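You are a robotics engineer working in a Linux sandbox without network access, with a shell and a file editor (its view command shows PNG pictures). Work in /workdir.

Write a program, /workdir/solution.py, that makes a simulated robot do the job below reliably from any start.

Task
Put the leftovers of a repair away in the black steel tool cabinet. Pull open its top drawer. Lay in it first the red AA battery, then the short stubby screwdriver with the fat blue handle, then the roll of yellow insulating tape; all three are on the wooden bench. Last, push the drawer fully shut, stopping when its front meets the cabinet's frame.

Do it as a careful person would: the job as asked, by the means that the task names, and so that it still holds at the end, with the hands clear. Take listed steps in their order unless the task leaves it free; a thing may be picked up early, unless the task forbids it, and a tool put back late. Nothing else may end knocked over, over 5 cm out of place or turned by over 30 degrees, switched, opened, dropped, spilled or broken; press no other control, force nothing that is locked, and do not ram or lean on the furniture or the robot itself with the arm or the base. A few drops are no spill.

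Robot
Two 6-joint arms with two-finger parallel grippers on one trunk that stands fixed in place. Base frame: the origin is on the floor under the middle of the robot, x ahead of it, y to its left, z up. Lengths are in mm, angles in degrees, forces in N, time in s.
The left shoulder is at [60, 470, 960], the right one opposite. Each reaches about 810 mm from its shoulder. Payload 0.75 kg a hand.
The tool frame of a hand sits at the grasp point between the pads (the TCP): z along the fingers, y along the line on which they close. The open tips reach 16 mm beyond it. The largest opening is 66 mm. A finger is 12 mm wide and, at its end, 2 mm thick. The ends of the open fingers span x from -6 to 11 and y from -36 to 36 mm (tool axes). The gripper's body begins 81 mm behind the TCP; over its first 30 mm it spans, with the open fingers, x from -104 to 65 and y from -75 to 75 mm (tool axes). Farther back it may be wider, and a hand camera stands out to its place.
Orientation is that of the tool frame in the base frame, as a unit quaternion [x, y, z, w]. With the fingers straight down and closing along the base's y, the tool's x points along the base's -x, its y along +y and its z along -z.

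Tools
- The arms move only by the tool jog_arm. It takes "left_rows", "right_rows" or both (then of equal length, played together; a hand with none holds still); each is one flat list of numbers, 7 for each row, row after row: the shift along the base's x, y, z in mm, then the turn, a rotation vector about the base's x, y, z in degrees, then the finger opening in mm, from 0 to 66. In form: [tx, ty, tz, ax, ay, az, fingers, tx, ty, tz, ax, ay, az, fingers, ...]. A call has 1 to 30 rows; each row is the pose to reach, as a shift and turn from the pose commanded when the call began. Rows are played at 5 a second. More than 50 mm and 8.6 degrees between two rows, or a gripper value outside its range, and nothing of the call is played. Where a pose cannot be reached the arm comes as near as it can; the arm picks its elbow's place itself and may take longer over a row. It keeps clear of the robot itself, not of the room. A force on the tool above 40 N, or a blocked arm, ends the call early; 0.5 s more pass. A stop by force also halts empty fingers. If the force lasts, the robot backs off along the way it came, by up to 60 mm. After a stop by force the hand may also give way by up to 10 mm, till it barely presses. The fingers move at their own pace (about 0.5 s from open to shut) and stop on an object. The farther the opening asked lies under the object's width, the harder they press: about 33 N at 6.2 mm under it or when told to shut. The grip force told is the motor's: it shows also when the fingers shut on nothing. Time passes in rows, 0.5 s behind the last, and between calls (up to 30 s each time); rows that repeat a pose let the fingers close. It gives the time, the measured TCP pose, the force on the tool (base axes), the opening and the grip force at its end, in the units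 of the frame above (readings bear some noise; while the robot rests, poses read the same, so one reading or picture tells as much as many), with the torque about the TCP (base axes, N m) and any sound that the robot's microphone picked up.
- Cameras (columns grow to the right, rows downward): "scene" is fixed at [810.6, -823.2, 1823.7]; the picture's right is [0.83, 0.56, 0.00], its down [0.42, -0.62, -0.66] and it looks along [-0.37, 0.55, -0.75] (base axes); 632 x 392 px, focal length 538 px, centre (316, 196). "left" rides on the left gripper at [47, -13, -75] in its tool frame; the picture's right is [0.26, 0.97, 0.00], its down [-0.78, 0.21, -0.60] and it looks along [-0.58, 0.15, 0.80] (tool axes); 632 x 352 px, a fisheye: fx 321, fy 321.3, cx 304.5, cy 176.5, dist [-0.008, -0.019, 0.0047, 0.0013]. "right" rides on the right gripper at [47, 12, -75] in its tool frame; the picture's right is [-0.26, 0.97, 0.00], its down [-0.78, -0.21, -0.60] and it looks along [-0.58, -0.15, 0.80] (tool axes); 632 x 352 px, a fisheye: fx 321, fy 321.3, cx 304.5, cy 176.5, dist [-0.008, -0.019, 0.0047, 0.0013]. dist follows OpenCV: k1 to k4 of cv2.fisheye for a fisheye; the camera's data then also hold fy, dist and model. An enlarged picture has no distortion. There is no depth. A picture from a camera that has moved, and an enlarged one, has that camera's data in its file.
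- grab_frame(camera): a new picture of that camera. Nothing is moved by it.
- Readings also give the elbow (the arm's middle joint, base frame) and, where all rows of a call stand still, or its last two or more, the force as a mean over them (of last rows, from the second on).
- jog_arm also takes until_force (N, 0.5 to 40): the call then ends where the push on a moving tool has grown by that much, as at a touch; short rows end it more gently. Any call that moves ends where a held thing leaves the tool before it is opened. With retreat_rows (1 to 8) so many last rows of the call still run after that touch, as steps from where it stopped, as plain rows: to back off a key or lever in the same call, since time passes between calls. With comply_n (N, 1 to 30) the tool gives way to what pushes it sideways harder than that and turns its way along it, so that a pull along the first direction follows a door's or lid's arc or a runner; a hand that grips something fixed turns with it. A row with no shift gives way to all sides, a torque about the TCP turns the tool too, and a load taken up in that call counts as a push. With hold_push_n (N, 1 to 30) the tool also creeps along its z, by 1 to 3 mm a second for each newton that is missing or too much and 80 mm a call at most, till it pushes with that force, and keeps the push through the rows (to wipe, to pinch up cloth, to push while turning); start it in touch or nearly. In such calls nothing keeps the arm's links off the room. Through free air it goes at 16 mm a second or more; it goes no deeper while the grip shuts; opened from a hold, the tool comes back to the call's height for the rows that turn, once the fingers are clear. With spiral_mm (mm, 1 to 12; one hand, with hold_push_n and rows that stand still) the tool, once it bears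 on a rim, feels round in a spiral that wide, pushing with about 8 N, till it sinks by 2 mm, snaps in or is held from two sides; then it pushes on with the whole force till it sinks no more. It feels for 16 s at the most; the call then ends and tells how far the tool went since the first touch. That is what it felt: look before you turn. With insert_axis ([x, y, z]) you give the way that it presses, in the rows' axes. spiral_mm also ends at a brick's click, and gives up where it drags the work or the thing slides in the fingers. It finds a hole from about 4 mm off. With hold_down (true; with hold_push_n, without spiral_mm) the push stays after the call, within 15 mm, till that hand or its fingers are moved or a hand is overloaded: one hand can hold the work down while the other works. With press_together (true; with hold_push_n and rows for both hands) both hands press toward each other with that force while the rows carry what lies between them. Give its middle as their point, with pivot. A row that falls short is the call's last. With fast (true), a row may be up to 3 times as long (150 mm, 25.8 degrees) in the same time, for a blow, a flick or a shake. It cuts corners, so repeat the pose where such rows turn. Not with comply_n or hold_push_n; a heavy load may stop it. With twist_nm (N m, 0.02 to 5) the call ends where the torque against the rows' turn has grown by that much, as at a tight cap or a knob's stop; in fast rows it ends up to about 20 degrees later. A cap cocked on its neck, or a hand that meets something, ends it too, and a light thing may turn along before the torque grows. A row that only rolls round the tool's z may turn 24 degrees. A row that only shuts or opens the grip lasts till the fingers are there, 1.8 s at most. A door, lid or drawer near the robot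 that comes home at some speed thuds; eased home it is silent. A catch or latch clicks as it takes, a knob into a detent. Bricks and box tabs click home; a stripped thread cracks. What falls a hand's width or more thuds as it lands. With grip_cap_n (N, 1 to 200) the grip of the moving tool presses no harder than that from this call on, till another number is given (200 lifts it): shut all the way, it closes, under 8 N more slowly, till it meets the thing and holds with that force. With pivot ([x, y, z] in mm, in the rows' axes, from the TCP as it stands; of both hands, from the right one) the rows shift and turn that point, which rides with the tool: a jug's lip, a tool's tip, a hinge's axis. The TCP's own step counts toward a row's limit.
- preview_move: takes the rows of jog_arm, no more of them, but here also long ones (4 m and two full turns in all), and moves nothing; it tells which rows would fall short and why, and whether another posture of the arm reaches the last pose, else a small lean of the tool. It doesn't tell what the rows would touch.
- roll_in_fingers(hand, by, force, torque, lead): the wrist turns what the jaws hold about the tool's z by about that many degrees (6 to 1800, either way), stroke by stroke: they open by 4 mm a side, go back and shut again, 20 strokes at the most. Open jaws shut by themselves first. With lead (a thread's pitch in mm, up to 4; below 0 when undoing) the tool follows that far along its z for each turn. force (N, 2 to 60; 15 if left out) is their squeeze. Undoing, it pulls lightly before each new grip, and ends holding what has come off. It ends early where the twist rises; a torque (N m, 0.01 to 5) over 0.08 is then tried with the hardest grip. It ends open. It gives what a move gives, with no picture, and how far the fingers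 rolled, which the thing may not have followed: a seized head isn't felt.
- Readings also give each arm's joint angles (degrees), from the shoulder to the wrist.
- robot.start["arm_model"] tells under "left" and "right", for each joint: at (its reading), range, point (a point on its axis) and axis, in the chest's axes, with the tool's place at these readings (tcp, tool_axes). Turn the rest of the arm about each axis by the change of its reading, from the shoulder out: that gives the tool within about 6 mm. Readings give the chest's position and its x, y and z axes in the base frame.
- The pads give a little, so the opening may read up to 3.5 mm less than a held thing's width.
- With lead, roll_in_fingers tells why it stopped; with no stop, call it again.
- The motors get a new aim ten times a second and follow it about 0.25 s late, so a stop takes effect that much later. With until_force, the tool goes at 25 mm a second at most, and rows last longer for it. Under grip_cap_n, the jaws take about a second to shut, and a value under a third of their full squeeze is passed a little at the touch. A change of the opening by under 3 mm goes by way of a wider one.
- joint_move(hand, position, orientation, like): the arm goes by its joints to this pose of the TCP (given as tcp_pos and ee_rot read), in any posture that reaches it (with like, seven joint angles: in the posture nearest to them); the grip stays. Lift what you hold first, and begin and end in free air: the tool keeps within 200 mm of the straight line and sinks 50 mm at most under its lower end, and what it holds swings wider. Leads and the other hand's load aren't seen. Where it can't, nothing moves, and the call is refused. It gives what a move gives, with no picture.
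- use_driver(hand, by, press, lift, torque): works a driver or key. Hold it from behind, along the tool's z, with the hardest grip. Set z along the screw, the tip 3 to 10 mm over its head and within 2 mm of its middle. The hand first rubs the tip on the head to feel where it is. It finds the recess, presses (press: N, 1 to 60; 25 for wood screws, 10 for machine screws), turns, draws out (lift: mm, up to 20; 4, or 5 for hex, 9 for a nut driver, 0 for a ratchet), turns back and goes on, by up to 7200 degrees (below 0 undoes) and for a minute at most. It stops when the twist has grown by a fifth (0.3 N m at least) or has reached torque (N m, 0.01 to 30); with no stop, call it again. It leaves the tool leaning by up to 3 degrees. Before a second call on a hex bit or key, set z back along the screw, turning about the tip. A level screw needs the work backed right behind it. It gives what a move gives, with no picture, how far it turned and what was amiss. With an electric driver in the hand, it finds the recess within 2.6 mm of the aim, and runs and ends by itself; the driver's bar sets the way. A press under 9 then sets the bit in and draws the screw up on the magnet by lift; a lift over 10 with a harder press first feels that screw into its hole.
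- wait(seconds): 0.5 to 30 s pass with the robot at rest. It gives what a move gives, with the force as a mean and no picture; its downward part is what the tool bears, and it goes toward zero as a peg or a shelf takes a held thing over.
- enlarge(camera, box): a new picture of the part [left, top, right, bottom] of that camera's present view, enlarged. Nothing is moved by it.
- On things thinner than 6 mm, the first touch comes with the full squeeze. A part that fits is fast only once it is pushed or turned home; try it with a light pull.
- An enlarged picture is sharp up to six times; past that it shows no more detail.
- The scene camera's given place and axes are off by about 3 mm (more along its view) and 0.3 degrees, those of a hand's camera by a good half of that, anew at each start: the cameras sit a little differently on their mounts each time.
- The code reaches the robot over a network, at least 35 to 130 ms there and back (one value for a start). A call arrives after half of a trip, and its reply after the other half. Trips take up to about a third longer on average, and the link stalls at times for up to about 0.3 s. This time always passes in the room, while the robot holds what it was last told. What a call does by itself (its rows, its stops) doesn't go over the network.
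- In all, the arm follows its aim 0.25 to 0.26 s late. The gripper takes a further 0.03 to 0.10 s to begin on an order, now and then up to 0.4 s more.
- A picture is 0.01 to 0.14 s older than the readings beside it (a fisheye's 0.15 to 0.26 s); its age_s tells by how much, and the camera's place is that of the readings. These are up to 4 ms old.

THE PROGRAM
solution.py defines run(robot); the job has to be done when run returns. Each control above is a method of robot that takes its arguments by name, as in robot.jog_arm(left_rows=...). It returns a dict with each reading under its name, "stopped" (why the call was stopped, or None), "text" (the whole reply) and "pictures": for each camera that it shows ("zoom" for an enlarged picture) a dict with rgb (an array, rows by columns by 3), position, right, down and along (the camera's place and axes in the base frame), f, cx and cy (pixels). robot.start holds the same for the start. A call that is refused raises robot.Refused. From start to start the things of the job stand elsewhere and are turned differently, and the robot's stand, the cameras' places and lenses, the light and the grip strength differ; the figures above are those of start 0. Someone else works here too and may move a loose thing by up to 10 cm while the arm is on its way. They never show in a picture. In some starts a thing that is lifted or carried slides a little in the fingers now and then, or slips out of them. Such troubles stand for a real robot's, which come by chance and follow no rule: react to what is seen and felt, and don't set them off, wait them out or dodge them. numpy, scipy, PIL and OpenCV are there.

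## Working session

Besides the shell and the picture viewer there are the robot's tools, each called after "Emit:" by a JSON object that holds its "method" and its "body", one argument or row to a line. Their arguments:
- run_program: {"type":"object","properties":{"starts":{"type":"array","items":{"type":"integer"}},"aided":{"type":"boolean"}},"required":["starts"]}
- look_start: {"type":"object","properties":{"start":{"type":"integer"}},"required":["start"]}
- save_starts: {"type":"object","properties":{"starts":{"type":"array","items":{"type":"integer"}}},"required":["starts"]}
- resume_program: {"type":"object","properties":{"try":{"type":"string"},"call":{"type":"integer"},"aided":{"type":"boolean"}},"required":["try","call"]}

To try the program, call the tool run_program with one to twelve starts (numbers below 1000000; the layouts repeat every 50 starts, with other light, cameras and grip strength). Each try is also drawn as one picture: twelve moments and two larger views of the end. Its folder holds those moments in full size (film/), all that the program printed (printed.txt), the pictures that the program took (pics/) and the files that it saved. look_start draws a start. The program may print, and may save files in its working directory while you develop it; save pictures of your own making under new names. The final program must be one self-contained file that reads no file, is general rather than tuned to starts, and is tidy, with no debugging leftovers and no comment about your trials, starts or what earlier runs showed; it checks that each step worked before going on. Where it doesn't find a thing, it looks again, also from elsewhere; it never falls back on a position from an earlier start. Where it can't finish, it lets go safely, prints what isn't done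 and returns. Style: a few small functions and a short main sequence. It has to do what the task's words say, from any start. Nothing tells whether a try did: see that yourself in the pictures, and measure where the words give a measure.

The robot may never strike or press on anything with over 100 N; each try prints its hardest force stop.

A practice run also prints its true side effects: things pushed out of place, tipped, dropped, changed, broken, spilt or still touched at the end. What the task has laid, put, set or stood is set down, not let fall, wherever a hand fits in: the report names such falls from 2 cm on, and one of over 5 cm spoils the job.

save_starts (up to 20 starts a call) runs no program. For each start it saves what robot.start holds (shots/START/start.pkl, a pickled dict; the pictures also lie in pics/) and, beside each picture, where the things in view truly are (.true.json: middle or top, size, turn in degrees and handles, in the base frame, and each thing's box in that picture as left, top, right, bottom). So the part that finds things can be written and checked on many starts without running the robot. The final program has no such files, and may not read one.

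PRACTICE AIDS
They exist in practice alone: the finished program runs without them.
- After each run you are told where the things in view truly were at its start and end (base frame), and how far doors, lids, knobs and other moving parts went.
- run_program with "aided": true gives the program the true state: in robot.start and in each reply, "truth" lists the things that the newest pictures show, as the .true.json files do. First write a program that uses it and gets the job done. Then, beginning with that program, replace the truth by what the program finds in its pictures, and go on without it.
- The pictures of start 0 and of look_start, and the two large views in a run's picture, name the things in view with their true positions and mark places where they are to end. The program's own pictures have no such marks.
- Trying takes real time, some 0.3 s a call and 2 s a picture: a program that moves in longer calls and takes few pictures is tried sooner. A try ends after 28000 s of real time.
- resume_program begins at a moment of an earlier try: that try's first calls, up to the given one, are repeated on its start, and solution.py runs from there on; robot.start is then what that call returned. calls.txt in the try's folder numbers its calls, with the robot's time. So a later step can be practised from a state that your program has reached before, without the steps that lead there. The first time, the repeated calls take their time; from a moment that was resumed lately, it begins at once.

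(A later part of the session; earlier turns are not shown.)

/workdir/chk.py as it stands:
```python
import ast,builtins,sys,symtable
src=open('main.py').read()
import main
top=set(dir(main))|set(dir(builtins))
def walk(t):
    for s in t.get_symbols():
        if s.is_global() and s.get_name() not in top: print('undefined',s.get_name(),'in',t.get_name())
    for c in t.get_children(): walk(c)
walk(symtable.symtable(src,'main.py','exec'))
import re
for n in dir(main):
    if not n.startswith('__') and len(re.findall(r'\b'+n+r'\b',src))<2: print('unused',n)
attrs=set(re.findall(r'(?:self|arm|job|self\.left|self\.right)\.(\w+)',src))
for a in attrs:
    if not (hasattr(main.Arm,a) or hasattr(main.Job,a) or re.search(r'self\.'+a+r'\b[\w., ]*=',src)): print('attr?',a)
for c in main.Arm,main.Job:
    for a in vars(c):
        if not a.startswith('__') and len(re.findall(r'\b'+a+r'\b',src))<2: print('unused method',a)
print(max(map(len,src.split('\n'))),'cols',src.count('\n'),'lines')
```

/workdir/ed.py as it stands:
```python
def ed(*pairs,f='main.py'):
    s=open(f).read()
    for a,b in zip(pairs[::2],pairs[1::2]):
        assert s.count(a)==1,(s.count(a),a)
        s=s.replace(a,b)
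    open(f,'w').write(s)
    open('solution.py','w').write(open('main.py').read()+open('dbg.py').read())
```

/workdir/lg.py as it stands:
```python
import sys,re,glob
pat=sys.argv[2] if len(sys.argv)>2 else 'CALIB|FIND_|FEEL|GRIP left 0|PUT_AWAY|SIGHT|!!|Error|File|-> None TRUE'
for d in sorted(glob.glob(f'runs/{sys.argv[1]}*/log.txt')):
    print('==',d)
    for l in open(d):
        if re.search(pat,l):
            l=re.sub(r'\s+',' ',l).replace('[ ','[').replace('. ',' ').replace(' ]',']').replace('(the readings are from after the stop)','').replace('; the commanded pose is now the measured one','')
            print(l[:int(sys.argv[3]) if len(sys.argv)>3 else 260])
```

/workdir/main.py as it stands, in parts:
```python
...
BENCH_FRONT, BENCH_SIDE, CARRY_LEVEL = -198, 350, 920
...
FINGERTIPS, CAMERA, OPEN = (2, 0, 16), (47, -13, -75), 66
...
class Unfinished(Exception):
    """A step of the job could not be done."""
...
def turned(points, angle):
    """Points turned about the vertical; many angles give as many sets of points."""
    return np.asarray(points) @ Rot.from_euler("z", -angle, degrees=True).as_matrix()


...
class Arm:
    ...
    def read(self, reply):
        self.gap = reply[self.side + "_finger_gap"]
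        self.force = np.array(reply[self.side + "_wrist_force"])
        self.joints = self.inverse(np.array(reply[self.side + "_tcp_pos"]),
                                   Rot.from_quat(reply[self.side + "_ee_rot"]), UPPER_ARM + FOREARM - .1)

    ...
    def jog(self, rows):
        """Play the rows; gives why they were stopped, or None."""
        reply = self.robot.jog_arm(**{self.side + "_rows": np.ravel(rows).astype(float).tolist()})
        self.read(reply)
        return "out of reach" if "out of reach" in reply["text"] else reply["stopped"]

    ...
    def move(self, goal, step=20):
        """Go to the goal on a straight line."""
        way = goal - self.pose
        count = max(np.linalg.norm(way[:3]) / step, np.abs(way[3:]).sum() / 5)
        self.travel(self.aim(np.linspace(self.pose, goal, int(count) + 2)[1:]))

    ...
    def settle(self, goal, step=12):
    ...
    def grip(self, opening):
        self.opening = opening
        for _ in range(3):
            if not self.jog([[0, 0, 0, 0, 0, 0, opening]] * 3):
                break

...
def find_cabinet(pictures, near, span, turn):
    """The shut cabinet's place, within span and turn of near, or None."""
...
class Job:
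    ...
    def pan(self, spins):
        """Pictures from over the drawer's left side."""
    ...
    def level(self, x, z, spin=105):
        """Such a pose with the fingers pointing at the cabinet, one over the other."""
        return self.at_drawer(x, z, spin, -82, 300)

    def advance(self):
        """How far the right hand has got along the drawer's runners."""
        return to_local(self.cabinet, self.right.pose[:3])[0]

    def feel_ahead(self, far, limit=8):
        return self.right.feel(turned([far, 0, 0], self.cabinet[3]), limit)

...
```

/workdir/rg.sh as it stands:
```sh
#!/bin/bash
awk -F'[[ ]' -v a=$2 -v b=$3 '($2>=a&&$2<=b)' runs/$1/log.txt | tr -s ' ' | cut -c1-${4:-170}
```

View /workdir/runs/016_start0/film.png

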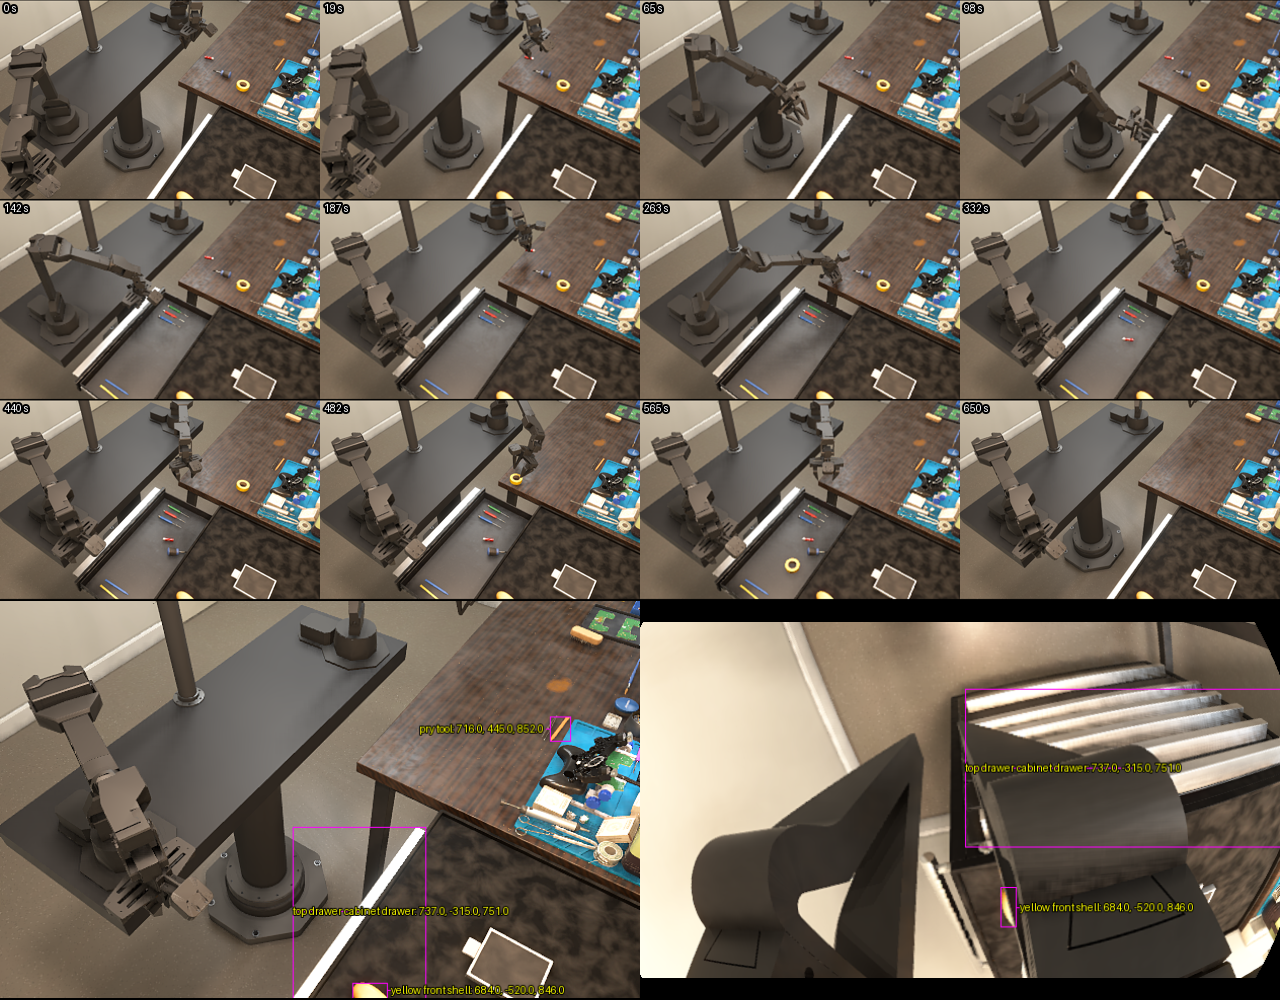

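```bash
cd /workdir && ./rg.sh 016_start0 42 66 130 | cut -c1-125; ./rg.sh 016_start0 79 100 130;  ./rg.sh 016_start2 55 62 130
```

```text
[42 65s] jog r 30 [ 100.5 332.1 -104.1] -> [ 439.3 -259.4 937.4] F [0 0 6] gap 66.2 q [129 -96 49 41]
[43 68s] jog r 8 [ 28.2 87.6 -23.1] -> [ 463.1 -172.3 908.5] F [-7 -7 8] gap 66.2 q [ 126 -139 58 70]
[44 70s] jog r 7 [ 0.6 1.3 -131.4] -> [ 465.8 -170.8 780. ] F [-4 -6 9] gap 14.3 q [ 118 -144 72 83]
[44 70s] SETTLE right [ 466.8 -169.7 783. 104.8 -82. 0. ] -> None off [-1. -1.1 -3. 4.4 0.4 -4.4]
[45 71s] jog r 4 [21.5 -1. 0.4] -> [ 486.1 -172.1 780.4] F [-8 -6 8] gap 14.3 q [ 115 -146 71 83]
[46 72s] jog r 4 [20.3 0.4 -1.5] -> [ 506.3 -169.9 778. ] F [-8 -6 8] gap 14.3 q [ 111 -148 68 82]
[47 73s] jog r 1 [ 1.5 -0. 0. ] -> [ 508.4 -170.8 777.9] F [-9 -6 9] gap 14.3 q [ 111 -148 68 82]
[48 74s] jog r 1 [ 1.5 -0. 0. ] -> [ 509.8 -170.9 777.9] F [-9 -6 8] gap 14.3 q [ 111 -148 68 82]
[49 74s] jog r 1 [ 1.5 -0. 0. ] -> [ 511. -171.1 778.2] F [-9 -6 10] gap 14.3 q [ 111 -149 68 82]
[50 75s] jog r 1 [ 1.5 -0. 0. ] -> [ 512.4 -171.3 778.2] F [-8 -6 8] gap 14.3 q [ 111 -149 68 81]
[51 76s] jog r 1 [ 1.5 -0. 0. ] -> [ 513.9 -171.2 777.9] F [-9 -6 9] gap 14.3 q [ 110 -149 67 81]
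[52 77s] jog r 1 [ 1.5 -0. 0. ] -> [ 515.6 -171.7 777.4] F [-9 -6 9] gap 14.3 q [ 110 -149 67 81]
[53 78s] jog r 1 [ 1.5 -0. 0. ] -> [ 517.4 -171.6 777.8] F [-8 -6 8] gap 14.3 q [ 110 -149 67 81]
[54 78s] jog r 1 [ 1.5 -0. 0. ] -> [ 517.9 -171.5 777.6] F [-13 -7 11] gap 14.2 q [ 110 -149 67 81]
[55 79s] jog r 1 [ 1.5 -0. 0. ] -> [ 518.4 -171.5 777.3] F [-24 -16 16] gap 14.6 q [ 110 -149 67 81]
[55 79s] FEEL right [48. -0.2 0. ] 8 -> True at [ 518.4 -171.5 777.3 105.4 -81.8 -0.6] F [-23.6 -15.8 15.7]
[56 80s] jog r 4 [-18.2 6.6 18.7] -> [ 502.3 -167.5 778.4] F [ 8 6 -14] gap 14.1 q [ 112 -148 68 81]
[57 82s] jog r 3 [0. 0. 0.] -> [ 502.1 -167.3 778.9] F [0 0 2] gap 65.8 q [ 112 -148 68 81]
[57 82s] GRIP right 66 -> None 65.8
[58 83s] jog r 3 [11.6 -4.6 4.3] -> [ 508.6 -172.9 780.2] F [-4 -3 -9] gap 65.8 q [ 112 -148 68 81]
[59 84s] jog r 1 [ 1.5 -0. 0. ] -> [ 510.4 -172.5 780.7] F [-4 -2 -8] gap 65.8 q [ 111 -148 67 81]
[60 85s] jog r 1 [ 1.5 -0. 0. ] -> [ 512.5 -172.6 781.9] F [-5 -3 -7] gap 65.8 q [ 111 -148 67 81]
[61 86s] jog r 1 [ 1.5 -0. 0. ] -> [ 514.3 -172.6 782.3] F [-5 -2 -7] gap 65.8 q [ 111 -148 67 81]
[62 86s] jog r 1 [ 1.5 -0. 0. ] -> [ 516. -172.5 783.2] F [-4 -2 -7] gap 65.8 q [ 111 -148 67 81]
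[63 87s] jog r 1 [ 1.5 -0. 0. ] -> [ 517.1 -173.3 783.5] F [-6 -2 -6] gap 65.8 q [ 110 -149 66 81]
[64 88s] jog r 1 [ 1.5 -0. 0. ] -> [ 519.1 -172.7 785. ] F [-5 -4 -4] gap 65.8 q [ 110 -149 66 81]
[65 89s] jog r 1 [ 1.5 -0. 0. ] -> [ 520.4 -172.2 785.2] F [-6 -3 -4] gap 65.8 q [ 110 -149 66 81]
[66 89s] jog r 1 [ 1.5 -0. 0. ] -> [ 522. -171.7 786.5] F [-6 -3 -2] gap 65.8 q [ 110 -149 66 81]
[79 100s] jog r 3 [0. 0. 0.] -> [ 539.8 -169.7 784.3] F [-3 -1 0] gap 24.7 q [ 106 -151 63 80]
[79 100s] GRIP right 0 -> None 24.7
[80 102s] jog r 7 [-26.4 1.9 -0.5] -> [ 519.1 -169.8 783.9] F [ 13 10 -10] gap 24.1 q [ 110 -149 67 82]
[81 103s] jog r 4 [-34.4 0.2 -0.2] -> [ 485.2 -170. 784.2] F [ 13 8 -13] gap 24.4 q [ 115 -146 71 82]
[82 105s] jog r 6 [-56. 1.2 -0.9] -> [ 430.8 -170.5 784.5] F [ 9 8 -15] gap 24.7 q [ 123 -140 76 85]
[83 107s] jog r 3 [0. 0. 0.] -> [ 430.4 -170.6 784.2] F [ 0 2 -3] gap 66.0 q [ 123 -140 76 85]
[83 107s] GRIP right 66 -> None 66.0
[84 109s] jog r 6 [-42.1 -1.7 -4.8] -> [ 386.6 -166.2 788.1] F [ 4 6 -9] gap 66.0 q [ 134 -166 84 89]
[85 111s] jog r 9 [ 1.4 1.7 144.9] -> [ 389.5 -163.9 930.1] F [ 8 7 -12] gap 66.0 q [ 142 -164 62 83]
[86 112s] jog r 3 [0. 0. 0.] -> [ 389.3 -164.1 930.3] F [ 6 6 -13] gap 0.0 q [ 142 -164 62 83]
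[86 112s] GRIP right 0 -> None 0.0
[87 119s] jog r 30 [ 94.6 -64.8 -18.9] -> [ 480.4 -228.4 920.1] F [-13 -12 -2] gap 0.0 q [ 80 -32 76 5]
[88 123s] jog r 16 [ 53.6 -31.4 6.4] -> [ 534.7 -259.4 909.1] F [16 7 0] gap 0.0 q [63 -1 81 25]
[89 125s] jog r 6 [ -4.3 -2. -92.8] -> [ 531.6 -261. 837.4] F [2 2 6] gap 0.0 q [72 0 68 24]
[90 125s] jog r 1 [1.3 2.6 0.6] -> [ 531.7 -261.2 835.9] F [-6 -1 4] gap 0.0 q [72 0 68 24]
[91 126s] jog r 1 [1.9 1.2 2.1] -> [ 533.1 -260. 835.3] F [-10 -5 3] gap 0.0 q [72 0 68 24]
[91 126s] SETTLE right [ 533.7 -259.9 838. -0.2 0. 0. ] -> None off [-0.6 -0.1 -2.7 0.1 0. 0.1]
[92 128s] jog r 8 [ -0.6 -1.9 -60.1] -> [ 534.2 -259.9 779.2] F [3 2 5] gap 0.0 q [74 0 60 24]
[93 130s] jog r 7 [-48.8 4.5 19.5] -> [ 483.8 -260.6 780.2] F [20 8 -8] gap 0.0 q [89 0 52 27]
[94 132s] jog r 8 [-59.4 1.2 -3.3] -> [ 425.3 -260.4 780.4] F [18 8 -8] gap 0.0 q [103 0 46 30]
[95 134s] jog r 7 [-54.6 1.8 -0.5] -> [ 371.5 -259.2 783.4] F [15 5 -9] gap 0.0 q [115 0 41 34]
[96 136s] jog r 8 [-54.4 1.7 -1.1] -> [ 319. -256.7 787.9] F [14 6 -5] gap 0.0 q [125 0 36 40]
[97 139s] jog r 9 [-23.1 -1.8 -8. ] -> [ 298.3 -254.7 784.1] F [13 6 1] gap 0.0 q [128 0 34 42]
[98 140s] jog r 3 [14.9 -4.3 3.5] -> [ 305.6 -259.6 789. ] F [-8 -7 1] gap 0.0 q [126 1 37 40]
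[99 142s] jog r 9 [ 3.4 2.9 144.5] -> [ 310.3 -256.7 922.5] F [ 0 1 -9] gap 0.0 q [117 0 62 40]
[100 147s] jog r 19 [ 27.7 -334. 107. ] -> [ 341.9 -586. 1029.9] F [ 2 1 -9] gap 0.0 q [107 1 84 -22]
[55 78s] jog r 4 [-16.8 5.1 22.6] -> [ 603.5 -168.3 781.9] F [ 13 7 -14] gap 13.9 q [ 93 -154 54 77]
[56 80s] jog r 3 [0. 0. 0.] -> [ 603.1 -168.5 781.5] F [-1 0 0] gap 66.0 q [ 93 -154 55 77]
[56 80s] GRIP right 66 -> None 66.0
[57 81s] jog r 3 [ 4.8 -7.8 -24. ] -> [ 608.2 -172.3 779.6] F [-12 -8 9] gap 66.0 q [ 92 -156 55 78]
[58 82s] jog r 1 [ 1.5 -0. 0. ] -> [ 609.8 -172.2 779.4] F [-14 -8 9] gap 66.0 q [ 92 -156 54 78]
[59 82s] jog r 1 [ 1.5 -0. 0. ] -> [ 611.9 -172.3 779.3] F [-13 -8 9] gap 66.0 q [ 91 -156 54 78]
[60 83s] jog r 1 [ 1.5 -0. 0. ] -> [ 613. -172.8 779.2] F [-14 -8 8] gap 66.0 q [ 91 -156 54 78]
[61 84s] jog r 1 [ 1.5 -0. 0. ] -> [ 615.1 -172.7 779.3] F [-13 -7 10] gap 66.0 q [ 91 -156 54 78]
[62 85s] jog r 1 [ 1.5 -0. 0. ] -> [ 615.6 -172.7 779.3] F [-13 -8 10] gap 66.0 q [ 91 -156 53 78]
```

```bash
cd /workdir && python3 - <<'EOF'
from ed import ed
ed('''    def follow(self, path):''','''    def step(self, way):
        return self.jog([[*way, 0, 0, 0, self.opening]])

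    def follow(self, path):''',
'''            elif self.jog([[*along * step, 0, 0, 0, self.opening]]):''','''            elif self.step(along * step):''',
'''        self.cabinet = find_cabinet(self.pan([-15, -40, -65]), self.cabinet, 60, 0)
        if self.cabinet is None:
            raise Unfinished("the top drawer's pull was not found")
''','''        closer = find_cabinet(self.pan([-15, -40, -65]), self.cabinet, 60, 0)
        if closer is None:
            raise Unfinished("the top drawer's pull was not found")
        self.cabinet += (closer - self.cabinet) * [.5, 1, 0, 0]
''',
'''        arm.move(self.level(-85, CARRY_LEVEL))
''','''        arm.move(self.level(-95, CARRY_LEVEL))
''',
'''            arm.settle(self.level(-85, z), step=20)
            arm.move(self.level(-65, z), step=6)
            arm.move(self.level(-45, z), step=6)
            if not self.feel_ahead(48):
                continue
            x = self.advance()
            arm.move(self.level(x - 20, z), step=6)
            arm.grip(OPEN)
            arm.move(self.level(x - 6, z), step=4)
''','''            arm.settle(self.level(-95, z), step=20)
            arm.move(self.level(-72, z), step=6)
            arm.move(self.level(-50, z), step=6)
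            self.feel_ahead(70)
            x = self.advance()
            arm.step(turned([-7, 0, 0], self.cabinet[3]))
            arm.grip(OPEN)
''',
'''            arm.grip(OPEN)
            arm.move(self.level(x - 20, z), step=6)
''','''            arm.grip(OPEN)
            arm.move(self.level(-72, z), step=6)
''')
EOF
python3 chk.py; cat > sm.py <<'EOF'
"""short summary of runs"""
import sys,re,glob,numpy as np
for d in sorted(glob.glob(f'runs/{sys.argv[1]}*/log.txt')):
    L=open(d).read();pr=open(d.replace('log.txt','printed.txt')).read().strip()
    n=lambda p:len(re.findall(p,L))
    print(d[5:-8],'| sights',n('SIGHT'),'none',n(r'SIGHT.*-> None'),'| picks',n('PICK'),'fail',n(r'PICK.*False'),'| lays',n(r'\] LAY'),'lost',n(r'\] LAY.*-> None'),'| shows-not',n('SHOWS.*False'),'| stops',n('!!.*stopped'),'| heard',re.findall(r'heard: ([\w ]+)',L),'| gaps',re.findall(r'GRIP \w+ 0 -> None ([1-9][\d.]+)',L),pr)
    for l in L.split('\n'):
        if '!!' in l and 'passed its limit' not in l and 'click' not in l: print('    ',re.sub(r'\s+',' ',l)[:260])
EOF
```

```text
unused run
123 cols 926 lines
```

Emit:
{"method": "run_program", "body": {
  "starts": [1,3,6,7,8,9,11,12,13,14],
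  "aided": true
}}

```text
start 1: the program ran to its end; ended at 128 s after 111 calls; force stops 7, the hardest at 40 N; side effects: cabinet drawer5 was changed; cabinet drawer5 is still touched; cabinet drawer6 is still touched; picture: runs/017_start1/film.png
truly, at the start (base frame, mm): top drawer cabinet drawer middle [737.0, -215.0, 751.0], slid to 0.0 (shut 0.0, open 435.0); aa battery middle [457.0, 260.0, 857.0], turned 2.0 degrees; stubby screwdriver middle [545.0, 188.0, 866.0], turned -80.0 degrees; insulating tape middle [651.0, 246.0, 859.0], turned -131.0 degrees; solder sucker plunger middle [698.0, 201.0, 865.0], slid to -0.0 (shut 0.0, open 36.0)
truly, at the end (base frame, mm): top drawer cabinet drawer middle [665.0, -215.0, 751.0], slid to 71.5 (shut 0.0, open 435.0); aa battery middle [457.0, 260.0, 857.0], turned 2.0 degrees; stubby screwdriver middle [545.0, 188.0, 866.0], turned -80.0 degrees; insulating tape middle [651.0, 246.0, 859.0], turned -131.0 degrees; second drawer cabinet drawer middle [647.0, -215.0, 673.0], slid to 90.2 (shut 0.0, open 435.0); masking tape middle [656.0, -110.0, 672.0], turned -64.0 degrees; masking tape middle [644.0, -352.0, 672.0], turned -100.0 degrees; third drawer cabinet drawer middle [737.0, -215.0, 595.0], slid to 0.0 (shut 0.0, open 435.0); yellow front shell middle [684.0, -420.0, 846.0], turned -90.0 degrees; fourth drawer cabinet drawer middle [737.0, -215.0, 517.0], slid to 0.0 (shut 0.0, open 435.0); new filter cassette middle [844.0, -160.0, 836.0], turned -90.0 degrees
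truly, parts that move: top drawer cabinet drawer slides from 0 (shut) to 435 (open) mm: 0 at the start, 0 to 71.5 on the way, 71.5 at the end; solder sucker plunger slides from 0 (shut) to 36 (open) mm: -0 at the start, -0 to -0 on the way, -0 at the end; solder sucker release button slides from 0 (shut) to 2 (open) mm: -0 at the start, -0 to -0 on the way, -0 at the end; forceps arm turns from 0 (shut) to 32 (open) degrees: 0 at the start, 0 to 0 on the way, 0 at the end; tweezers leg turns from 0 (shut) to 4 (open) degrees: -0 at the start, -0 to -0 on the way, -0 at the end; holder cradle turns from 0 (shut) to 40 (open) degrees: -0 at the start, -0 to -0 on the way, -0 at the end; tilt lock knob turns from 0 (shut) to 180 (open) degrees: 0 at the start, 0 to 0 on the way, 0 at the end; short jaw clamp screw turns from 0 (shut) to 63 (open) degrees: 1.5 at the start, 1.5 to 1.5 on the way, 1.5 at the end
Stopped: the right arm was stopped (stopped in row 3 (right hand): the force on the tool passed its limit at 40 N (the readings are from after the stop); the commanded pose is now the measured one). Not done: open the top drawer; lay the battery in the drawer; lay the screwdriver in the drawer; lay the tape in the drawer; shut the drawer.

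start 3: the program ran to its end; ended at 189 s after 154 calls; force stops 1, the hardest at 40 N; side effects: cabinet drawer5 was changed; picture: runs/017_start3/film.png
truly, at the start (base frame, mm): top drawer cabinet drawer middle [787.0, -265.0, 751.0], slid to 0.0 (shut 0.0, open 435.0); aa battery middle [473.0, 288.0, 857.0], turned -172.0 degrees; stubby screwdriver middle [531.0, 209.0, 866.0], turned 165.0 degrees; insulating tape middle [533.0, 125.0, 859.0], turned -105.0 degrees
truly, at the end (base frame, mm): top drawer cabinet drawer middle [787.0, -265.0, 751.0], slid to 0.0 (shut 0.0, open 435.0); aa battery middle [473.0, 288.0, 857.0], turned -172.0 degrees; stubby screwdriver middle [531.0, 209.0, 866.0], turned 165.0 degrees; insulating tape middle [533.0, 125.0, 859.0], turned -105.0 degrees
truly, parts that move: top drawer cabinet drawer slides from 0 (shut) to 435 (open) mm: 0 at the start, 0 to 0.4 on the way, 0 at the end; solder sucker plunger slides from 0 (shut) to 36 (open) mm: -0 at the start, -0 to -0 on the way, -0 at the end; solder sucker release button slides from 0 (shut) to 2 (open) mm: -0 at the start, -0 to -0 on the way, -0 at the end; tweezers leg turns from 0 (shut) to 4 (open) degrees: -0 at the start, -0 to -0 on the way, -0 at the end; forceps arm turns from 0 (shut) to 32 (open) degrees: 0 at the start, 0 to 0 on the way, 0 at the end; tilt lock knob turns from 0 (shut) to 180 (open) degrees: 0 at the start, 0 to 0 on the way, 0 at the end; short jaw clamp screw turns from 0 (shut) to 63 (open) degrees: 1.5 at the start, 1.5 to 1.5 on the way, 1.5 at the end; holder cradle turns from 0 (shut) to 40 (open) degrees: -0 at the start, -0 to -0 on the way, -0 at the end
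Stopped: the drawer's pull slipped out of the fingers. Not done: open the top drawer; lay the battery in the drawer; lay the screwdriver in the drawer; lay the tape in the drawer; shut the drawer.

start 6: the program ran to its end; ended at 225 s after 193 calls; force stops 2, the hardest at 40 N; side effects: cabinet drawer5 was changed; picture: runs/017_start6/film.png
truly, at the start (base frame, mm): top drawer cabinet drawer middle [837.0, -165.0, 751.0], slid to 0.0 (shut 0.0, open 435.0); aa battery middle [542.0, 337.0, 857.0], turned 75.0 degrees; stubby screwdriver middle [561.0, 231.0, 866.0], turned 174.0 degrees; insulating tape middle [675.0, 339.0, 859.0], turned 170.0 degrees
truly, at the end (base frame, mm): top drawer cabinet drawer middle [836.0, -165.0, 751.0], slid to 0.6 (shut 0.0, open 435.0); aa battery middle [542.0, 337.0, 857.0], turned 75.0 degrees; stubby screwdriver middle [561.0, 231.0, 866.0], turned 174.0 degrees; insulating tape middle [675.0, 339.0, 859.0], turned 170.0 degrees
truly, parts that move: top drawer cabinet drawer slides from 0 (shut) to 435 (open) mm: 0 at the start, 0 to 0.6 on the way, 0.6 at the end; solder sucker plunger slides from 0 (shut) to 36 (open) mm: -0 at the start, -0 to -0 on the way, -0 at the end; forceps arm turns from 0 (shut) to 32 (open) degrees: 0 at the start, 0 to 0 on the way, 0 at the end; tweezers leg turns from 0 (shut) to 4 (open) degrees: -0 at the start, -0 to -0 on the way, -0 at the end; tilt lock knob turns from 0 (shut) to 180 (open) degrees: 0 at the start, 0 to 0 on the way, 0 at the end; holder cradle turns from 0 (shut) to 40 (open) degrees: -0 at the start, -0 to -0 on the way, -0 at the end; second drawer cabinet drawer slides from 0 (shut) to 435 (open) mm: 0 at the start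, 0 to 29 on the way, 29 at the end; third drawer cabinet drawer slides from 0 (shut) to 435 (open) mm: 0 at the start, 0 to 0 on the way, 0 at the end
Stopped: the drawer's pull slipped out of the fingers. Not done: open the top drawer; lay the battery in the drawer; lay the screwdriver in the drawer; lay the tape in the drawer; shut the drawer.

start 7: the program ran to its end; ended at 268 s after 247 calls; force stops 7, the hardest at 46 N; side effects: cabinet drawer5 was changed; cabinet drawer5 is still touched; cabinet drawer6 is still touched; picture: runs/017_start7/film.png
truly, at the start (base frame, mm): top drawer cabinet drawer middle [787.0, -165.0, 751.0], slid to 0.0 (shut 0.0, open 435.0); aa battery middle [436.0, 396.0, 857.0], turned 95.0 degrees; stubby screwdriver middle [470.0, 260.0, 866.0], turned -28.0 degrees; insulating tape middle [629.0, 390.0, 859.0], turned -64.0 degrees
truly, at the end (base frame, mm): top drawer cabinet drawer middle [596.0, -165.0, 751.0], slid to 191.0 (shut 0.0, open 435.0); aa battery middle [436.0, 396.0, 857.0], turned 95.0 degrees; stubby screwdriver middle [470.0, 260.0, 866.0], turned -28.0 degrees; insulating tape middle [629.0, 390.0, 859.0], turned -64.0 degrees; second drawer cabinet drawer middle [585.0, -165.0, 673.0], slid to 202.2 (shut 0.0, open 435.0); precision screwdriver middle [566.0, 15.0, 744.0], turned 2.0 degrees; masking tape middle [594.0, -61.0, 672.0], turned -64.0 degrees; precision screwdriver middle [566.0, 55.0, 744.0], turned 0.0 degrees; pry tool middle [566.0, -385.0, 740.0], turned 2.0 degrees; precision screwdriver middle [566.0, 95.0, 744.0], turned -2.0 degrees; pry tool middle [566.0, -420.0, 740.0], turned -3.0 degrees; yellow front shell middle [734.0, -370.0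, 846.0], turned -90.0 degrees; third drawer cabinet drawer middle [787.0, -165.0, 595.0], slid to 0.0 (shut 0.0, open 435.0)
truly, parts that move: top drawer cabinet drawer slides from 0 (shut) to 435 (open) mm: 0 at the start, 0 to 191.5 on the way, 191 at the end; solder sucker plunger slides from 0 (shut) to 36 (open) mm: -0 at the start, -0 to -0 on the way, -0 at the end; solder sucker release button slides from 0 (shut) to 2 (open) mm: -0 at the start, -0 to -0 on the way, -0 at the end; tweezers leg turns from 0 (shut) to 4 (open) degrees: -0 at the start, -0 to -0 on the way, -0 at the end; forceps arm turns from 0 (shut) to 32 (open) degrees: 0 at the start, 0 to 0 on the way, 0 at the end; holder cradle turns from 0 (shut) to 40 (open) degrees: -0 at the start, -0 to -0 on the way, -0 at the end; tilt lock knob turns from 0 (shut) to 180 (open) degrees: 0 at the start, 0 to 0 on the way, 0 at the end; second drawer cabinet drawer slides from 0 (shut) to 435 (open) mm: 0 at the start, 0 to 202.2 on the way, 202.2 at the end
Stopped: the drawer's pull slipped out of the fingers. Not done: open the top drawer; lay the battery in the drawer; lay the screwdriver in the drawer; lay the tape in the drawer; shut the drawer.

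start 8: the program ran to its end; ended at 276 s after 256 calls; force stops 3, the hardest at 57 N; side effects: cabinet drawer5 was changed; picture: runs/017_start8/film.png
truly, at the start (base frame, mm): top drawer cabinet drawer middle [787.0, -215.0, 751.0], slid to 0.0 (shut 0.0, open 435.0); aa battery middle [444.0, 185.0, 857.0], turned -177.0 degrees; stubby screwdriver middle [635.0, 179.0, 866.0], turned 146.0 degrees; insulating tape middle [633.0, 362.0, 859.0], turned 151.0 degrees; solder sucker plunger middle [748.0, 201.0, 865.0], slid to -0.0 (shut 0.0, open 36.0)
truly, at the end (base frame, mm): top drawer cabinet drawer middle [787.0, -215.0, 751.0], slid to -0.0 (shut 0.0, open 435.0); aa battery middle [444.0, 185.0, 857.0], turned -177.0 degrees; stubby screwdriver middle [635.0, 179.0, 866.0], turned 146.0 degrees; insulating tape middle [633.0, 362.0, 859.0], turned 151.0 degrees
truly, parts that move: top drawer cabinet drawer slides from 0 (shut) to 435 (open) mm: 0 at the start, 0 to 1.3 on the way, -0 at the end; solder sucker plunger slides from 0 (shut) to 36 (open) mm: -0 at the start, -0 to -0 on the way, -0 at the end; tweezers leg turns from 0 (shut) to 4 (open) degrees: -0 at the start, -0 to -0 on the way, -0 at the end; solder sucker release button slides from 0 (shut) to 2 (open) mm: -0 at the start, -0 to -0 on the way, -0 at the end; forceps arm turns from 0 (shut) to 32 (open) degrees: 0 at the start, 0 to 0 on the way, 0 at the end; tilt lock knob turns from 0 (shut) to 180 (open) degrees: 0 at the start, 0 to 0 on the way, 0 at the end; holder cradle turns from 0 (shut) to 40 (open) degrees: -0 at the start, -0 to -0 on the way, -0 at the end; short holder jaw slides from 0 (shut) to 1 (open) mm: 0 at the start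, 0 to 0 on the way, 0 at the end
Stopped: the drawer's pull slipped out of the fingers. Not done: open the top drawer; lay the battery in the drawer; lay the screwdriver in the drawer; lay the tape in the drawer; shut the drawer.

start 9: the program ran to its end; ended at 217 s after 177 calls; force stops 2, the hardest at 40 N; side effects: cabinet drawer5 was changed; picture: runs/017_start9/film.png
truly, at the start (base frame, mm): top drawer cabinet drawer middle [837.0, -265.0, 751.0], slid to 0.0 (shut 0.0, open 435.0); aa battery middle [463.0, 293.0, 857.0], turned 47.0 degrees; stubby screwdriver middle [564.0, 171.0, 866.0], turned 2.0 degrees; insulating tape middle [682.0, 142.0, 859.0], turned -145.0 degrees
truly, at the end (base frame, mm): top drawer cabinet drawer middle [837.0, -265.0, 751.0], slid to -0.0 (shut 0.0, open 435.0); aa battery middle [463.0, 293.0, 857.0], turned 47.0 degrees; stubby screwdriver middle [564.0, 171.0, 866.0], turned 2.0 degrees; insulating tape middle [682.0, 142.0, 859.0], turned -145.0 degrees
truly, parts that move: top drawer cabinet drawer slides from 0 (shut) to 435 (open) mm: 0 at the start, 0 to 0.6 on the way, -0 at the end; solder sucker plunger slides from 0 (shut) to 36 (open) mm: -0 at the start, -0 to -0 on the way, -0 at the end; solder sucker release button slides from 0 (shut) to 2 (open) mm: -0 at the start, -0 to -0 on the way, -0 at the end; forceps arm turns from 0 (shut) to 32 (open) degrees: 0 at the start, 0 to 0 on the way, 0 at the end; tweezers leg turns from 0 (shut) to 4 (open) degrees: -0 at the start, -0 to -0 on the way, -0 at the end; holder cradle turns from 0 (shut) to 40 (open) degrees: -0 at the start, -0 to -0 on the way, -0 at the end; second drawer cabinet drawer slides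 from 0 (shut) to 435 (open) mm: 0 at the start, 0 to 33.4 on the way, 33.4 at the end; third drawer cabinet drawer slides from 0 (shut) to 435 (open) mm: 0 at the start, 0 to 0 on the way, 0 at the end
Stopped: the drawer's pull slipped out of the fingers. Not done: open the top drawer; lay the battery in the drawer; lay the screwdriver in the drawer; lay the tape in the drawer; shut the drawer.

start 11: the program ran to its end; ended at 210 s after 189 calls; force stops 3, the hardest at 40 N; side effects: cabinet drawer5 was changed; picture: runs/017_start11/film.png
truly, at the start (base frame, mm): top drawer cabinet drawer middle [837.0, -165.0, 751.0], slid to 0.0 (shut 0.0, open 435.0); aa battery middle [476.0, 346.0, 857.0], turned -117.0 degrees; stubby screwdriver middle [600.0, 376.0, 866.0], turned 62.0 degrees; insulating tape middle [722.0, 351.0, 859.0], turned -133.0 degrees
truly, at the end (base frame, mm): top drawer cabinet drawer middle [837.0, -165.0, 751.0], slid to 0.0 (shut 0.0, open 435.0); aa battery middle [476.0, 346.0, 857.0], turned -117.0 degrees; stubby screwdriver middle [600.0, 376.0, 866.0], turned 62.0 degrees; insulating tape middle [722.0, 351.0, 859.0], turned -133.0 degrees
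truly, parts that move: top drawer cabinet drawer slides from 0 (shut) to 435 (open) mm: 0 at the start, 0 to 0.7 on the way, 0 at the end; solder sucker plunger slides from 0 (shut) to 36 (open) mm: -0 at the start, -0 to -0 on the way, -0 at the end; forceps arm turns from 0 (shut) to 32 (open) degrees: 0 at the start, 0 to 0 on the way, 0 at the end; tweezers leg turns from 0 (shut) to 4 (open) degrees: -0 at the start, -0 to -0 on the way, -0 at the end; second drawer cabinet drawer slides from 0 (shut) to 435 (open) mm: 0 at the start, 0 to 35.5 on the way, 35.5 at the end; third drawer cabinet drawer slides from 0 (shut) to 435 (open) mm: 0 at the start, 0 to 0 on the way, 0 at the end; fourth drawer cabinet drawer slides from 0 (shut) to 435 (open) mm: 0 at the start, 0 to 0 on the way, 0 at the end; fifth drawer cabinet drawer slides from 0 (shut) to 435 (open) mm: 0 at the start, 0 to 0 on the way, 0 at the end
Stopped: the drawer's pull slipped out of the fingers. Not done: open the top drawer; lay the battery in the drawer; lay the screwdriver in the drawer; lay the tape in the drawer; shut the drawer.

start 12: the program ran to its end; ended at 232 s after 197 calls; force stops 2, the hardest at 40 N; side effects: cabinet drawer5 was changed; picture: runs/017_start12/film.png
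truly, at the start (base frame, mm): top drawer cabinet drawer middle [787.0, -265.0, 751.0], slid to 0.0 (shut 0.0, open 435.0); aa battery middle [468.0, 227.0, 857.0], turned 56.0 degrees; stubby screwdriver middle [588.0, 250.0, 866.0], turned 145.0 degrees; insulating tape middle [715.0, 265.0, 859.0], turned 160.0 degrees; solder sucker plunger middle [748.0, 151.0, 865.0], slid to -0.0 (shut 0.0, open 36.0)
truly, at the end (base frame, mm): top drawer cabinet drawer middle [588.0, -265.0, 751.0], slid to 198.8 (shut 0.0, open 435.0); aa battery middle [468.0, 227.0, 857.0], turned 56.0 degrees; top drawer cabinet drawer inside top [678.0, -265.0, 738.0], turned -90.0 degrees; stubby screwdriver middle [588.0, 250.0, 866.0], turned 145.0 degrees; insulating tape middle [715.0, 265.0, 859.0], turned 160.0 degrees; pry tool middle [558.0, -520.0, 740.0], turned -3.0 degrees; pry tool middle [558.0, -485.0, 740.0], turned 2.0 degrees; tweezers middle [741.0, 482.0, 853.0], turned -90.0 degrees
truly, parts that move: top drawer cabinet drawer slides from 0 (shut) to 435 (open) mm: 0 at the start, 0 to 199.5 on the way, 198.8 at the end; solder sucker plunger slides from 0 (shut) to 36 (open) mm: -0 at the start, -0 to -0 on the way, -0 at the end; forceps arm turns from 0 (shut) to 32 (open) degrees: 0 at the start, 0 to 0 on the way, 0 at the end; tweezers leg turns from 0 (shut) to 4 (open) degrees: -0 at the start, -0 to -0 on the way, -0 at the end; tilt lock knob turns from 0 (shut) to 180 (open) degrees: 0 at the start, 0 to 0 on the way, 0 at the end; short jaw clamp screw turns from 0 (shut) to 63 (open) degrees: 1.5 at the start, 1.5 to 1.5 on the way, 1.5 at the end; holder cradle turns from 0 (shut) to 40 (open) degrees: -0 at the start, -0 to -0 on the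 way, -0 at the end; second drawer cabinet drawer slides from 0 (shut) to 435 (open) mm: 0 at the start, 0 to 224.6 on the way, 224.6 at the end
Stopped: the drawer's pull slipped out of the fingers. Not done: open the top drawer; lay the battery in the drawer; lay the screwdriver in the drawer; lay the tape in the drawer; shut the drawer.

start 13: the program ran to its end; ended at 212 s after 166 calls; force stops 4, the hardest at 40 N; side effects: cabinet drawer5 was changed; picture: runs/017_start13/film.png
truly, at the start (base frame, mm): top drawer cabinet drawer middle [837.0, -265.0, 751.0], slid to 0.0 (shut 0.0, open 435.0); aa battery middle [485.0, 348.0, 857.0], turned 119.0 degrees; stubby screwdriver middle [600.0, 236.0, 866.0], turned 39.0 degrees; insulating tape middle [673.0, 129.0, 859.0], turned -102.0 degrees
truly, at the end (base frame, mm): top drawer cabinet drawer middle [612.0, -265.0, 751.0], slid to 225.3 (shut 0.0, open 435.0); aa battery middle [485.0, 348.0, 857.0], turned 119.0 degrees; top drawer cabinet drawer inside top [702.0, -265.0, 738.0], turned -90.0 degrees; stubby screwdriver middle [600.0, 236.0, 866.0], turned 39.0 degrees; insulating tape middle [673.0, 129.0, 859.0], turned -102.0 degrees; pry tool middle [582.0, -520.0, 740.0], turned -3.0 degrees; pry tool middle [582.0, -485.0, 740.0], turned 2.0 degrees
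truly, parts that move: top drawer cabinet drawer slides from 0 (shut) to 435 (open) mm: 0 at the start, 0 to 225.3 on the way, 225.3 at the end; solder sucker plunger slides from 0 (shut) to 36 (open) mm: -0 at the start, -0 to -0 on the way, -0 at the end; solder sucker release button slides from 0 (shut) to 2 (open) mm: -0 at the start, -0 to -0 on the way, -0 at the end; tweezers leg turns from 0 (shut) to 4 (open) degrees: -0 at the start, -0 to -0 on the way, -0 at the end; forceps arm turns from 0 (shut) to 32 (open) degrees: 0 at the start, 0 to 0 on the way, 0 at the end; holder cradle turns from 0 (shut) to 40 (open) degrees: -0 at the start, -0 to -0 on the way, -0 at the end; second drawer cabinet drawer slides from 0 (shut) to 435 (open) mm: 0 at the start, 0 to 235.8 on the way, 235.8 at the end; third drawer cabinet drawer slides from 0 (shut) to 435 (open) mm: 0 at the start, 0 to 0 on the way, 0 at the end
Stopped: the drawer's pull slipped out of the fingers. Not done: open the top drawer; lay the battery in the drawer; lay the screwdriver in the drawer; lay the tape in the drawer; shut the drawer.

start 14: the program ran to its end; ended at 220 s after 189 calls; force stops 1, the hardest at 40 N; side effects: cabinet drawer5 was changed; picture: runs/017_start14/film.png
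truly, at the start (base frame, mm): top drawer cabinet drawer middle [737.0, -315.0, 751.0], slid to 0.0 (shut 0.0, open 435.0); aa battery middle [475.0, 94.0, 857.0], turned -36.0 degrees; stubby screwdriver middle [553.0, 208.0, 866.0], turned -146.0 degrees; insulating tape middle [683.0, 168.0, 859.0], turned -9.0 degrees
truly, at the end (base frame, mm): top drawer cabinet drawer middle [737.0, -315.0, 751.0], slid to -0.0 (shut 0.0, open 435.0); aa battery middle [475.0, 94.0, 857.0], turned -36.0 degrees; stubby screwdriver middle [553.0, 208.0, 866.0], turned -146.0 degrees; insulating tape middle [683.0, 168.0, 859.0], turned -9.0 degrees; yellow front shell middle [684.0, -520.0, 846.0], turned -90.0 degrees
truly, parts that move: top drawer cabinet drawer slides from 0 (shut) to 435 (open) mm: 0 at the start, 0 to 0.9 on the way, -0 at the end; solder sucker plunger slides from 0 (shut) to 36 (open) mm: -0 at the start, -0 to -0 on the way, -0 at the end; solder sucker release button slides from 0 (shut) to 2 (open) mm: -0 at the start, -0 to -0 on the way, -0 at the end; forceps arm turns from 0 (shut) to 32 (open) degrees: 0 at the start, 0 to 0 on the way, 0 at the end; carton flap turns from 0 (shut) to 120 (open) degrees: -0 at the start, -0 to -0 on the way, -0 at the end; tilt lock knob turns from 0 (shut) to 180 (open) degrees: 0 at the start, 0 to 0 on the way, 0 at the end; tweezers leg turns from 0 (shut) to 4 (open) degrees: -0 at the start, -0 to -0 on the way, -0 at the end; holder cradle turns from 0 (shut) to 40 (open) degrees: -0 at the start, -0 to -0 on the way, -0 at the end
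Stopped: the drawer's pull slipped out of the fingers. Not done: open the top drawer; lay the battery in the drawer; lay the screwdriver in the drawer; lay the tape in the drawer; shut the drawer.
```

```bash
cd /workdir && python3 lg.py 017_start3 'FEEL|GRIP|SETTLE|!!' 150;  python3 lg.py 017_start1/ 'FEEL|GRIP|SETTLE' 150; grep -n 'FEEL' runs/017_start3/log.txt | head -1; python3 lg.py 017_start1 'FEEL' 120 | grep -A2 == 
```

```text
== runs/017_start3/log.txt
[46 74s] SETTLE right [507.5 -170.5 783 105.3 -82 0] -> None off [1 0.7 -1.1 -1.3 -0.7 1.3] 
[62 87s] FEEL right [70 0.4 0] 8 -> True at [570 -169.6 781 103.5 -82.2 1.7] F [-25.9 -14.2 13.7] 
[64 89s] GRIP right 66 -> None 65.6 
[66 91s] FEEL right [27.9 0.1 0] 8 -> True at [567.4 -170.2 775.3 106.4 -81.4 -1.2] F [-8 -4.4 5.1] 
[67 92s] GRIP right 66 -> None 65.6 
[72 98s] SETTLE right [507.5 -170.5 798 105.3 -82 0] -> None off [-1.1 -1.4 -1.7 0 1.1 0.1] 
[89 112s] FEEL right [70 0.4 0] 8 -> True at [570.2 -170.9 793.1 106.8 -81.3 -1.4] F [-29.2 -15.8 14.7] 
[91 114s] GRIP right 66 -> None 65.9 
[93 116s] FEEL right [25.5 0.1 0] 8 -> True at [570.1 -171.9 791.9 108.1 -81.5 -3] F [-9.3 -6.3 7.2] 
[94 117s] GRIP right 66 -> None 65.9 
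[96 120s] SETTLE right [507.5 -170.5 768 105.3 -82 0] -> None off [-1 -0.1 2.2 -0.8 -0.3 0.9] 
[140 154s] FEEL right [70 0.4 0] 8 -> True at [604 -168.3 747.7 107 -79.5 -1.2] F [-32.3 -14.3 10.5] 
[142 161s] GRIP right 66 -> None 20.1 
[144 163s] FEEL right [26.3 0.1 0] 8 -> True at [601.8 -169.1 745.1 107.1 -79.5 -1.1] F [-16.5 -4.8 2] 
[146 166s] jog r 7 [-66.2 2.9 6.5] -> [579.9 -170 754.3] F [-10 -6 8] gap 34.4 q [96 -155 61 81] !! ['stopped in row 3 (right hand): the force on the 
[149 171s] GRIP right 66 -> None 65.5 
47:[62 87s] FEEL right [70.   0.4  0. ] 8 -> True at [ 570.  -169.6  781.   103.5  -82.2    1.7] F [-25.9 -14.2  13.7]
== runs/017_start1/log.txt
[98 106s] FEEL right [70 0.3 0] 8 -> False at [557.3 -169.2 767.4 107 -80.2 -1.1] F [-15.8 -6.8 8] 
[102 115s] FEEL right [29.4 0.1 0] 8 -> True at [552 -172.5 757.2 108.9 -79.4 -3.5] F [-11.9 -6 1.6] 
== runs/017_start11/log.txt
[74 88s] FEEL right [70 0.6 0] 8 -> True at [620.9 -170 773.1 104.8 -81.2 0.7] F [-32 -15.4 15.6] 
[78 91s] FEEL right [29.7 0.3 0] 8 -> True at [615.4 -169.7 764.4 106.8 -80 -0.9] F [-20.9 -8.4 6.7] 
--
== runs/017_start12/log.txt
[77 100s] FEEL right [70 0.8 0] 8 -> True at [587.3 -170 777.6 107.1 -81.5 -1.6] F [-26.2 -14.1 14] 
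[81 104s] FEEL right [28.4 0.3 0] 8 -> True at [583 -170.5 772.5 108.5 -81.1 -2.9] F [-9.2 -4.4 4.9] 
--
== runs/017_start13/log.txt
[52 78s] FEEL right [70 -0.1 0] 8 -> True at [613.9 -170 778.8 106.2 -81.6 -1.2] F [-29.3 -16.3 17] 
[56 82s] FEEL right [27.1 -0 0] 8 -> True at [611 -171 774.5 108.8 -81.1 -3.5] F [-7.6 -3.1 4.9] 
--
== runs/017_start14/log.txt
[74 97s] FEEL right [70 -0.5 0] 8 -> True at [518.5 -171.5 774.1 108.1 -80.6 -3.7] F [-21.3 -12.4 12.7] 
[78 101s] FEEL right [27.5 -0.2 0] 8 -> True at [516.9 -172.5 770.2 109.1 -80.5 -4.6] F [-9.7 -6.3 7.2] 
```

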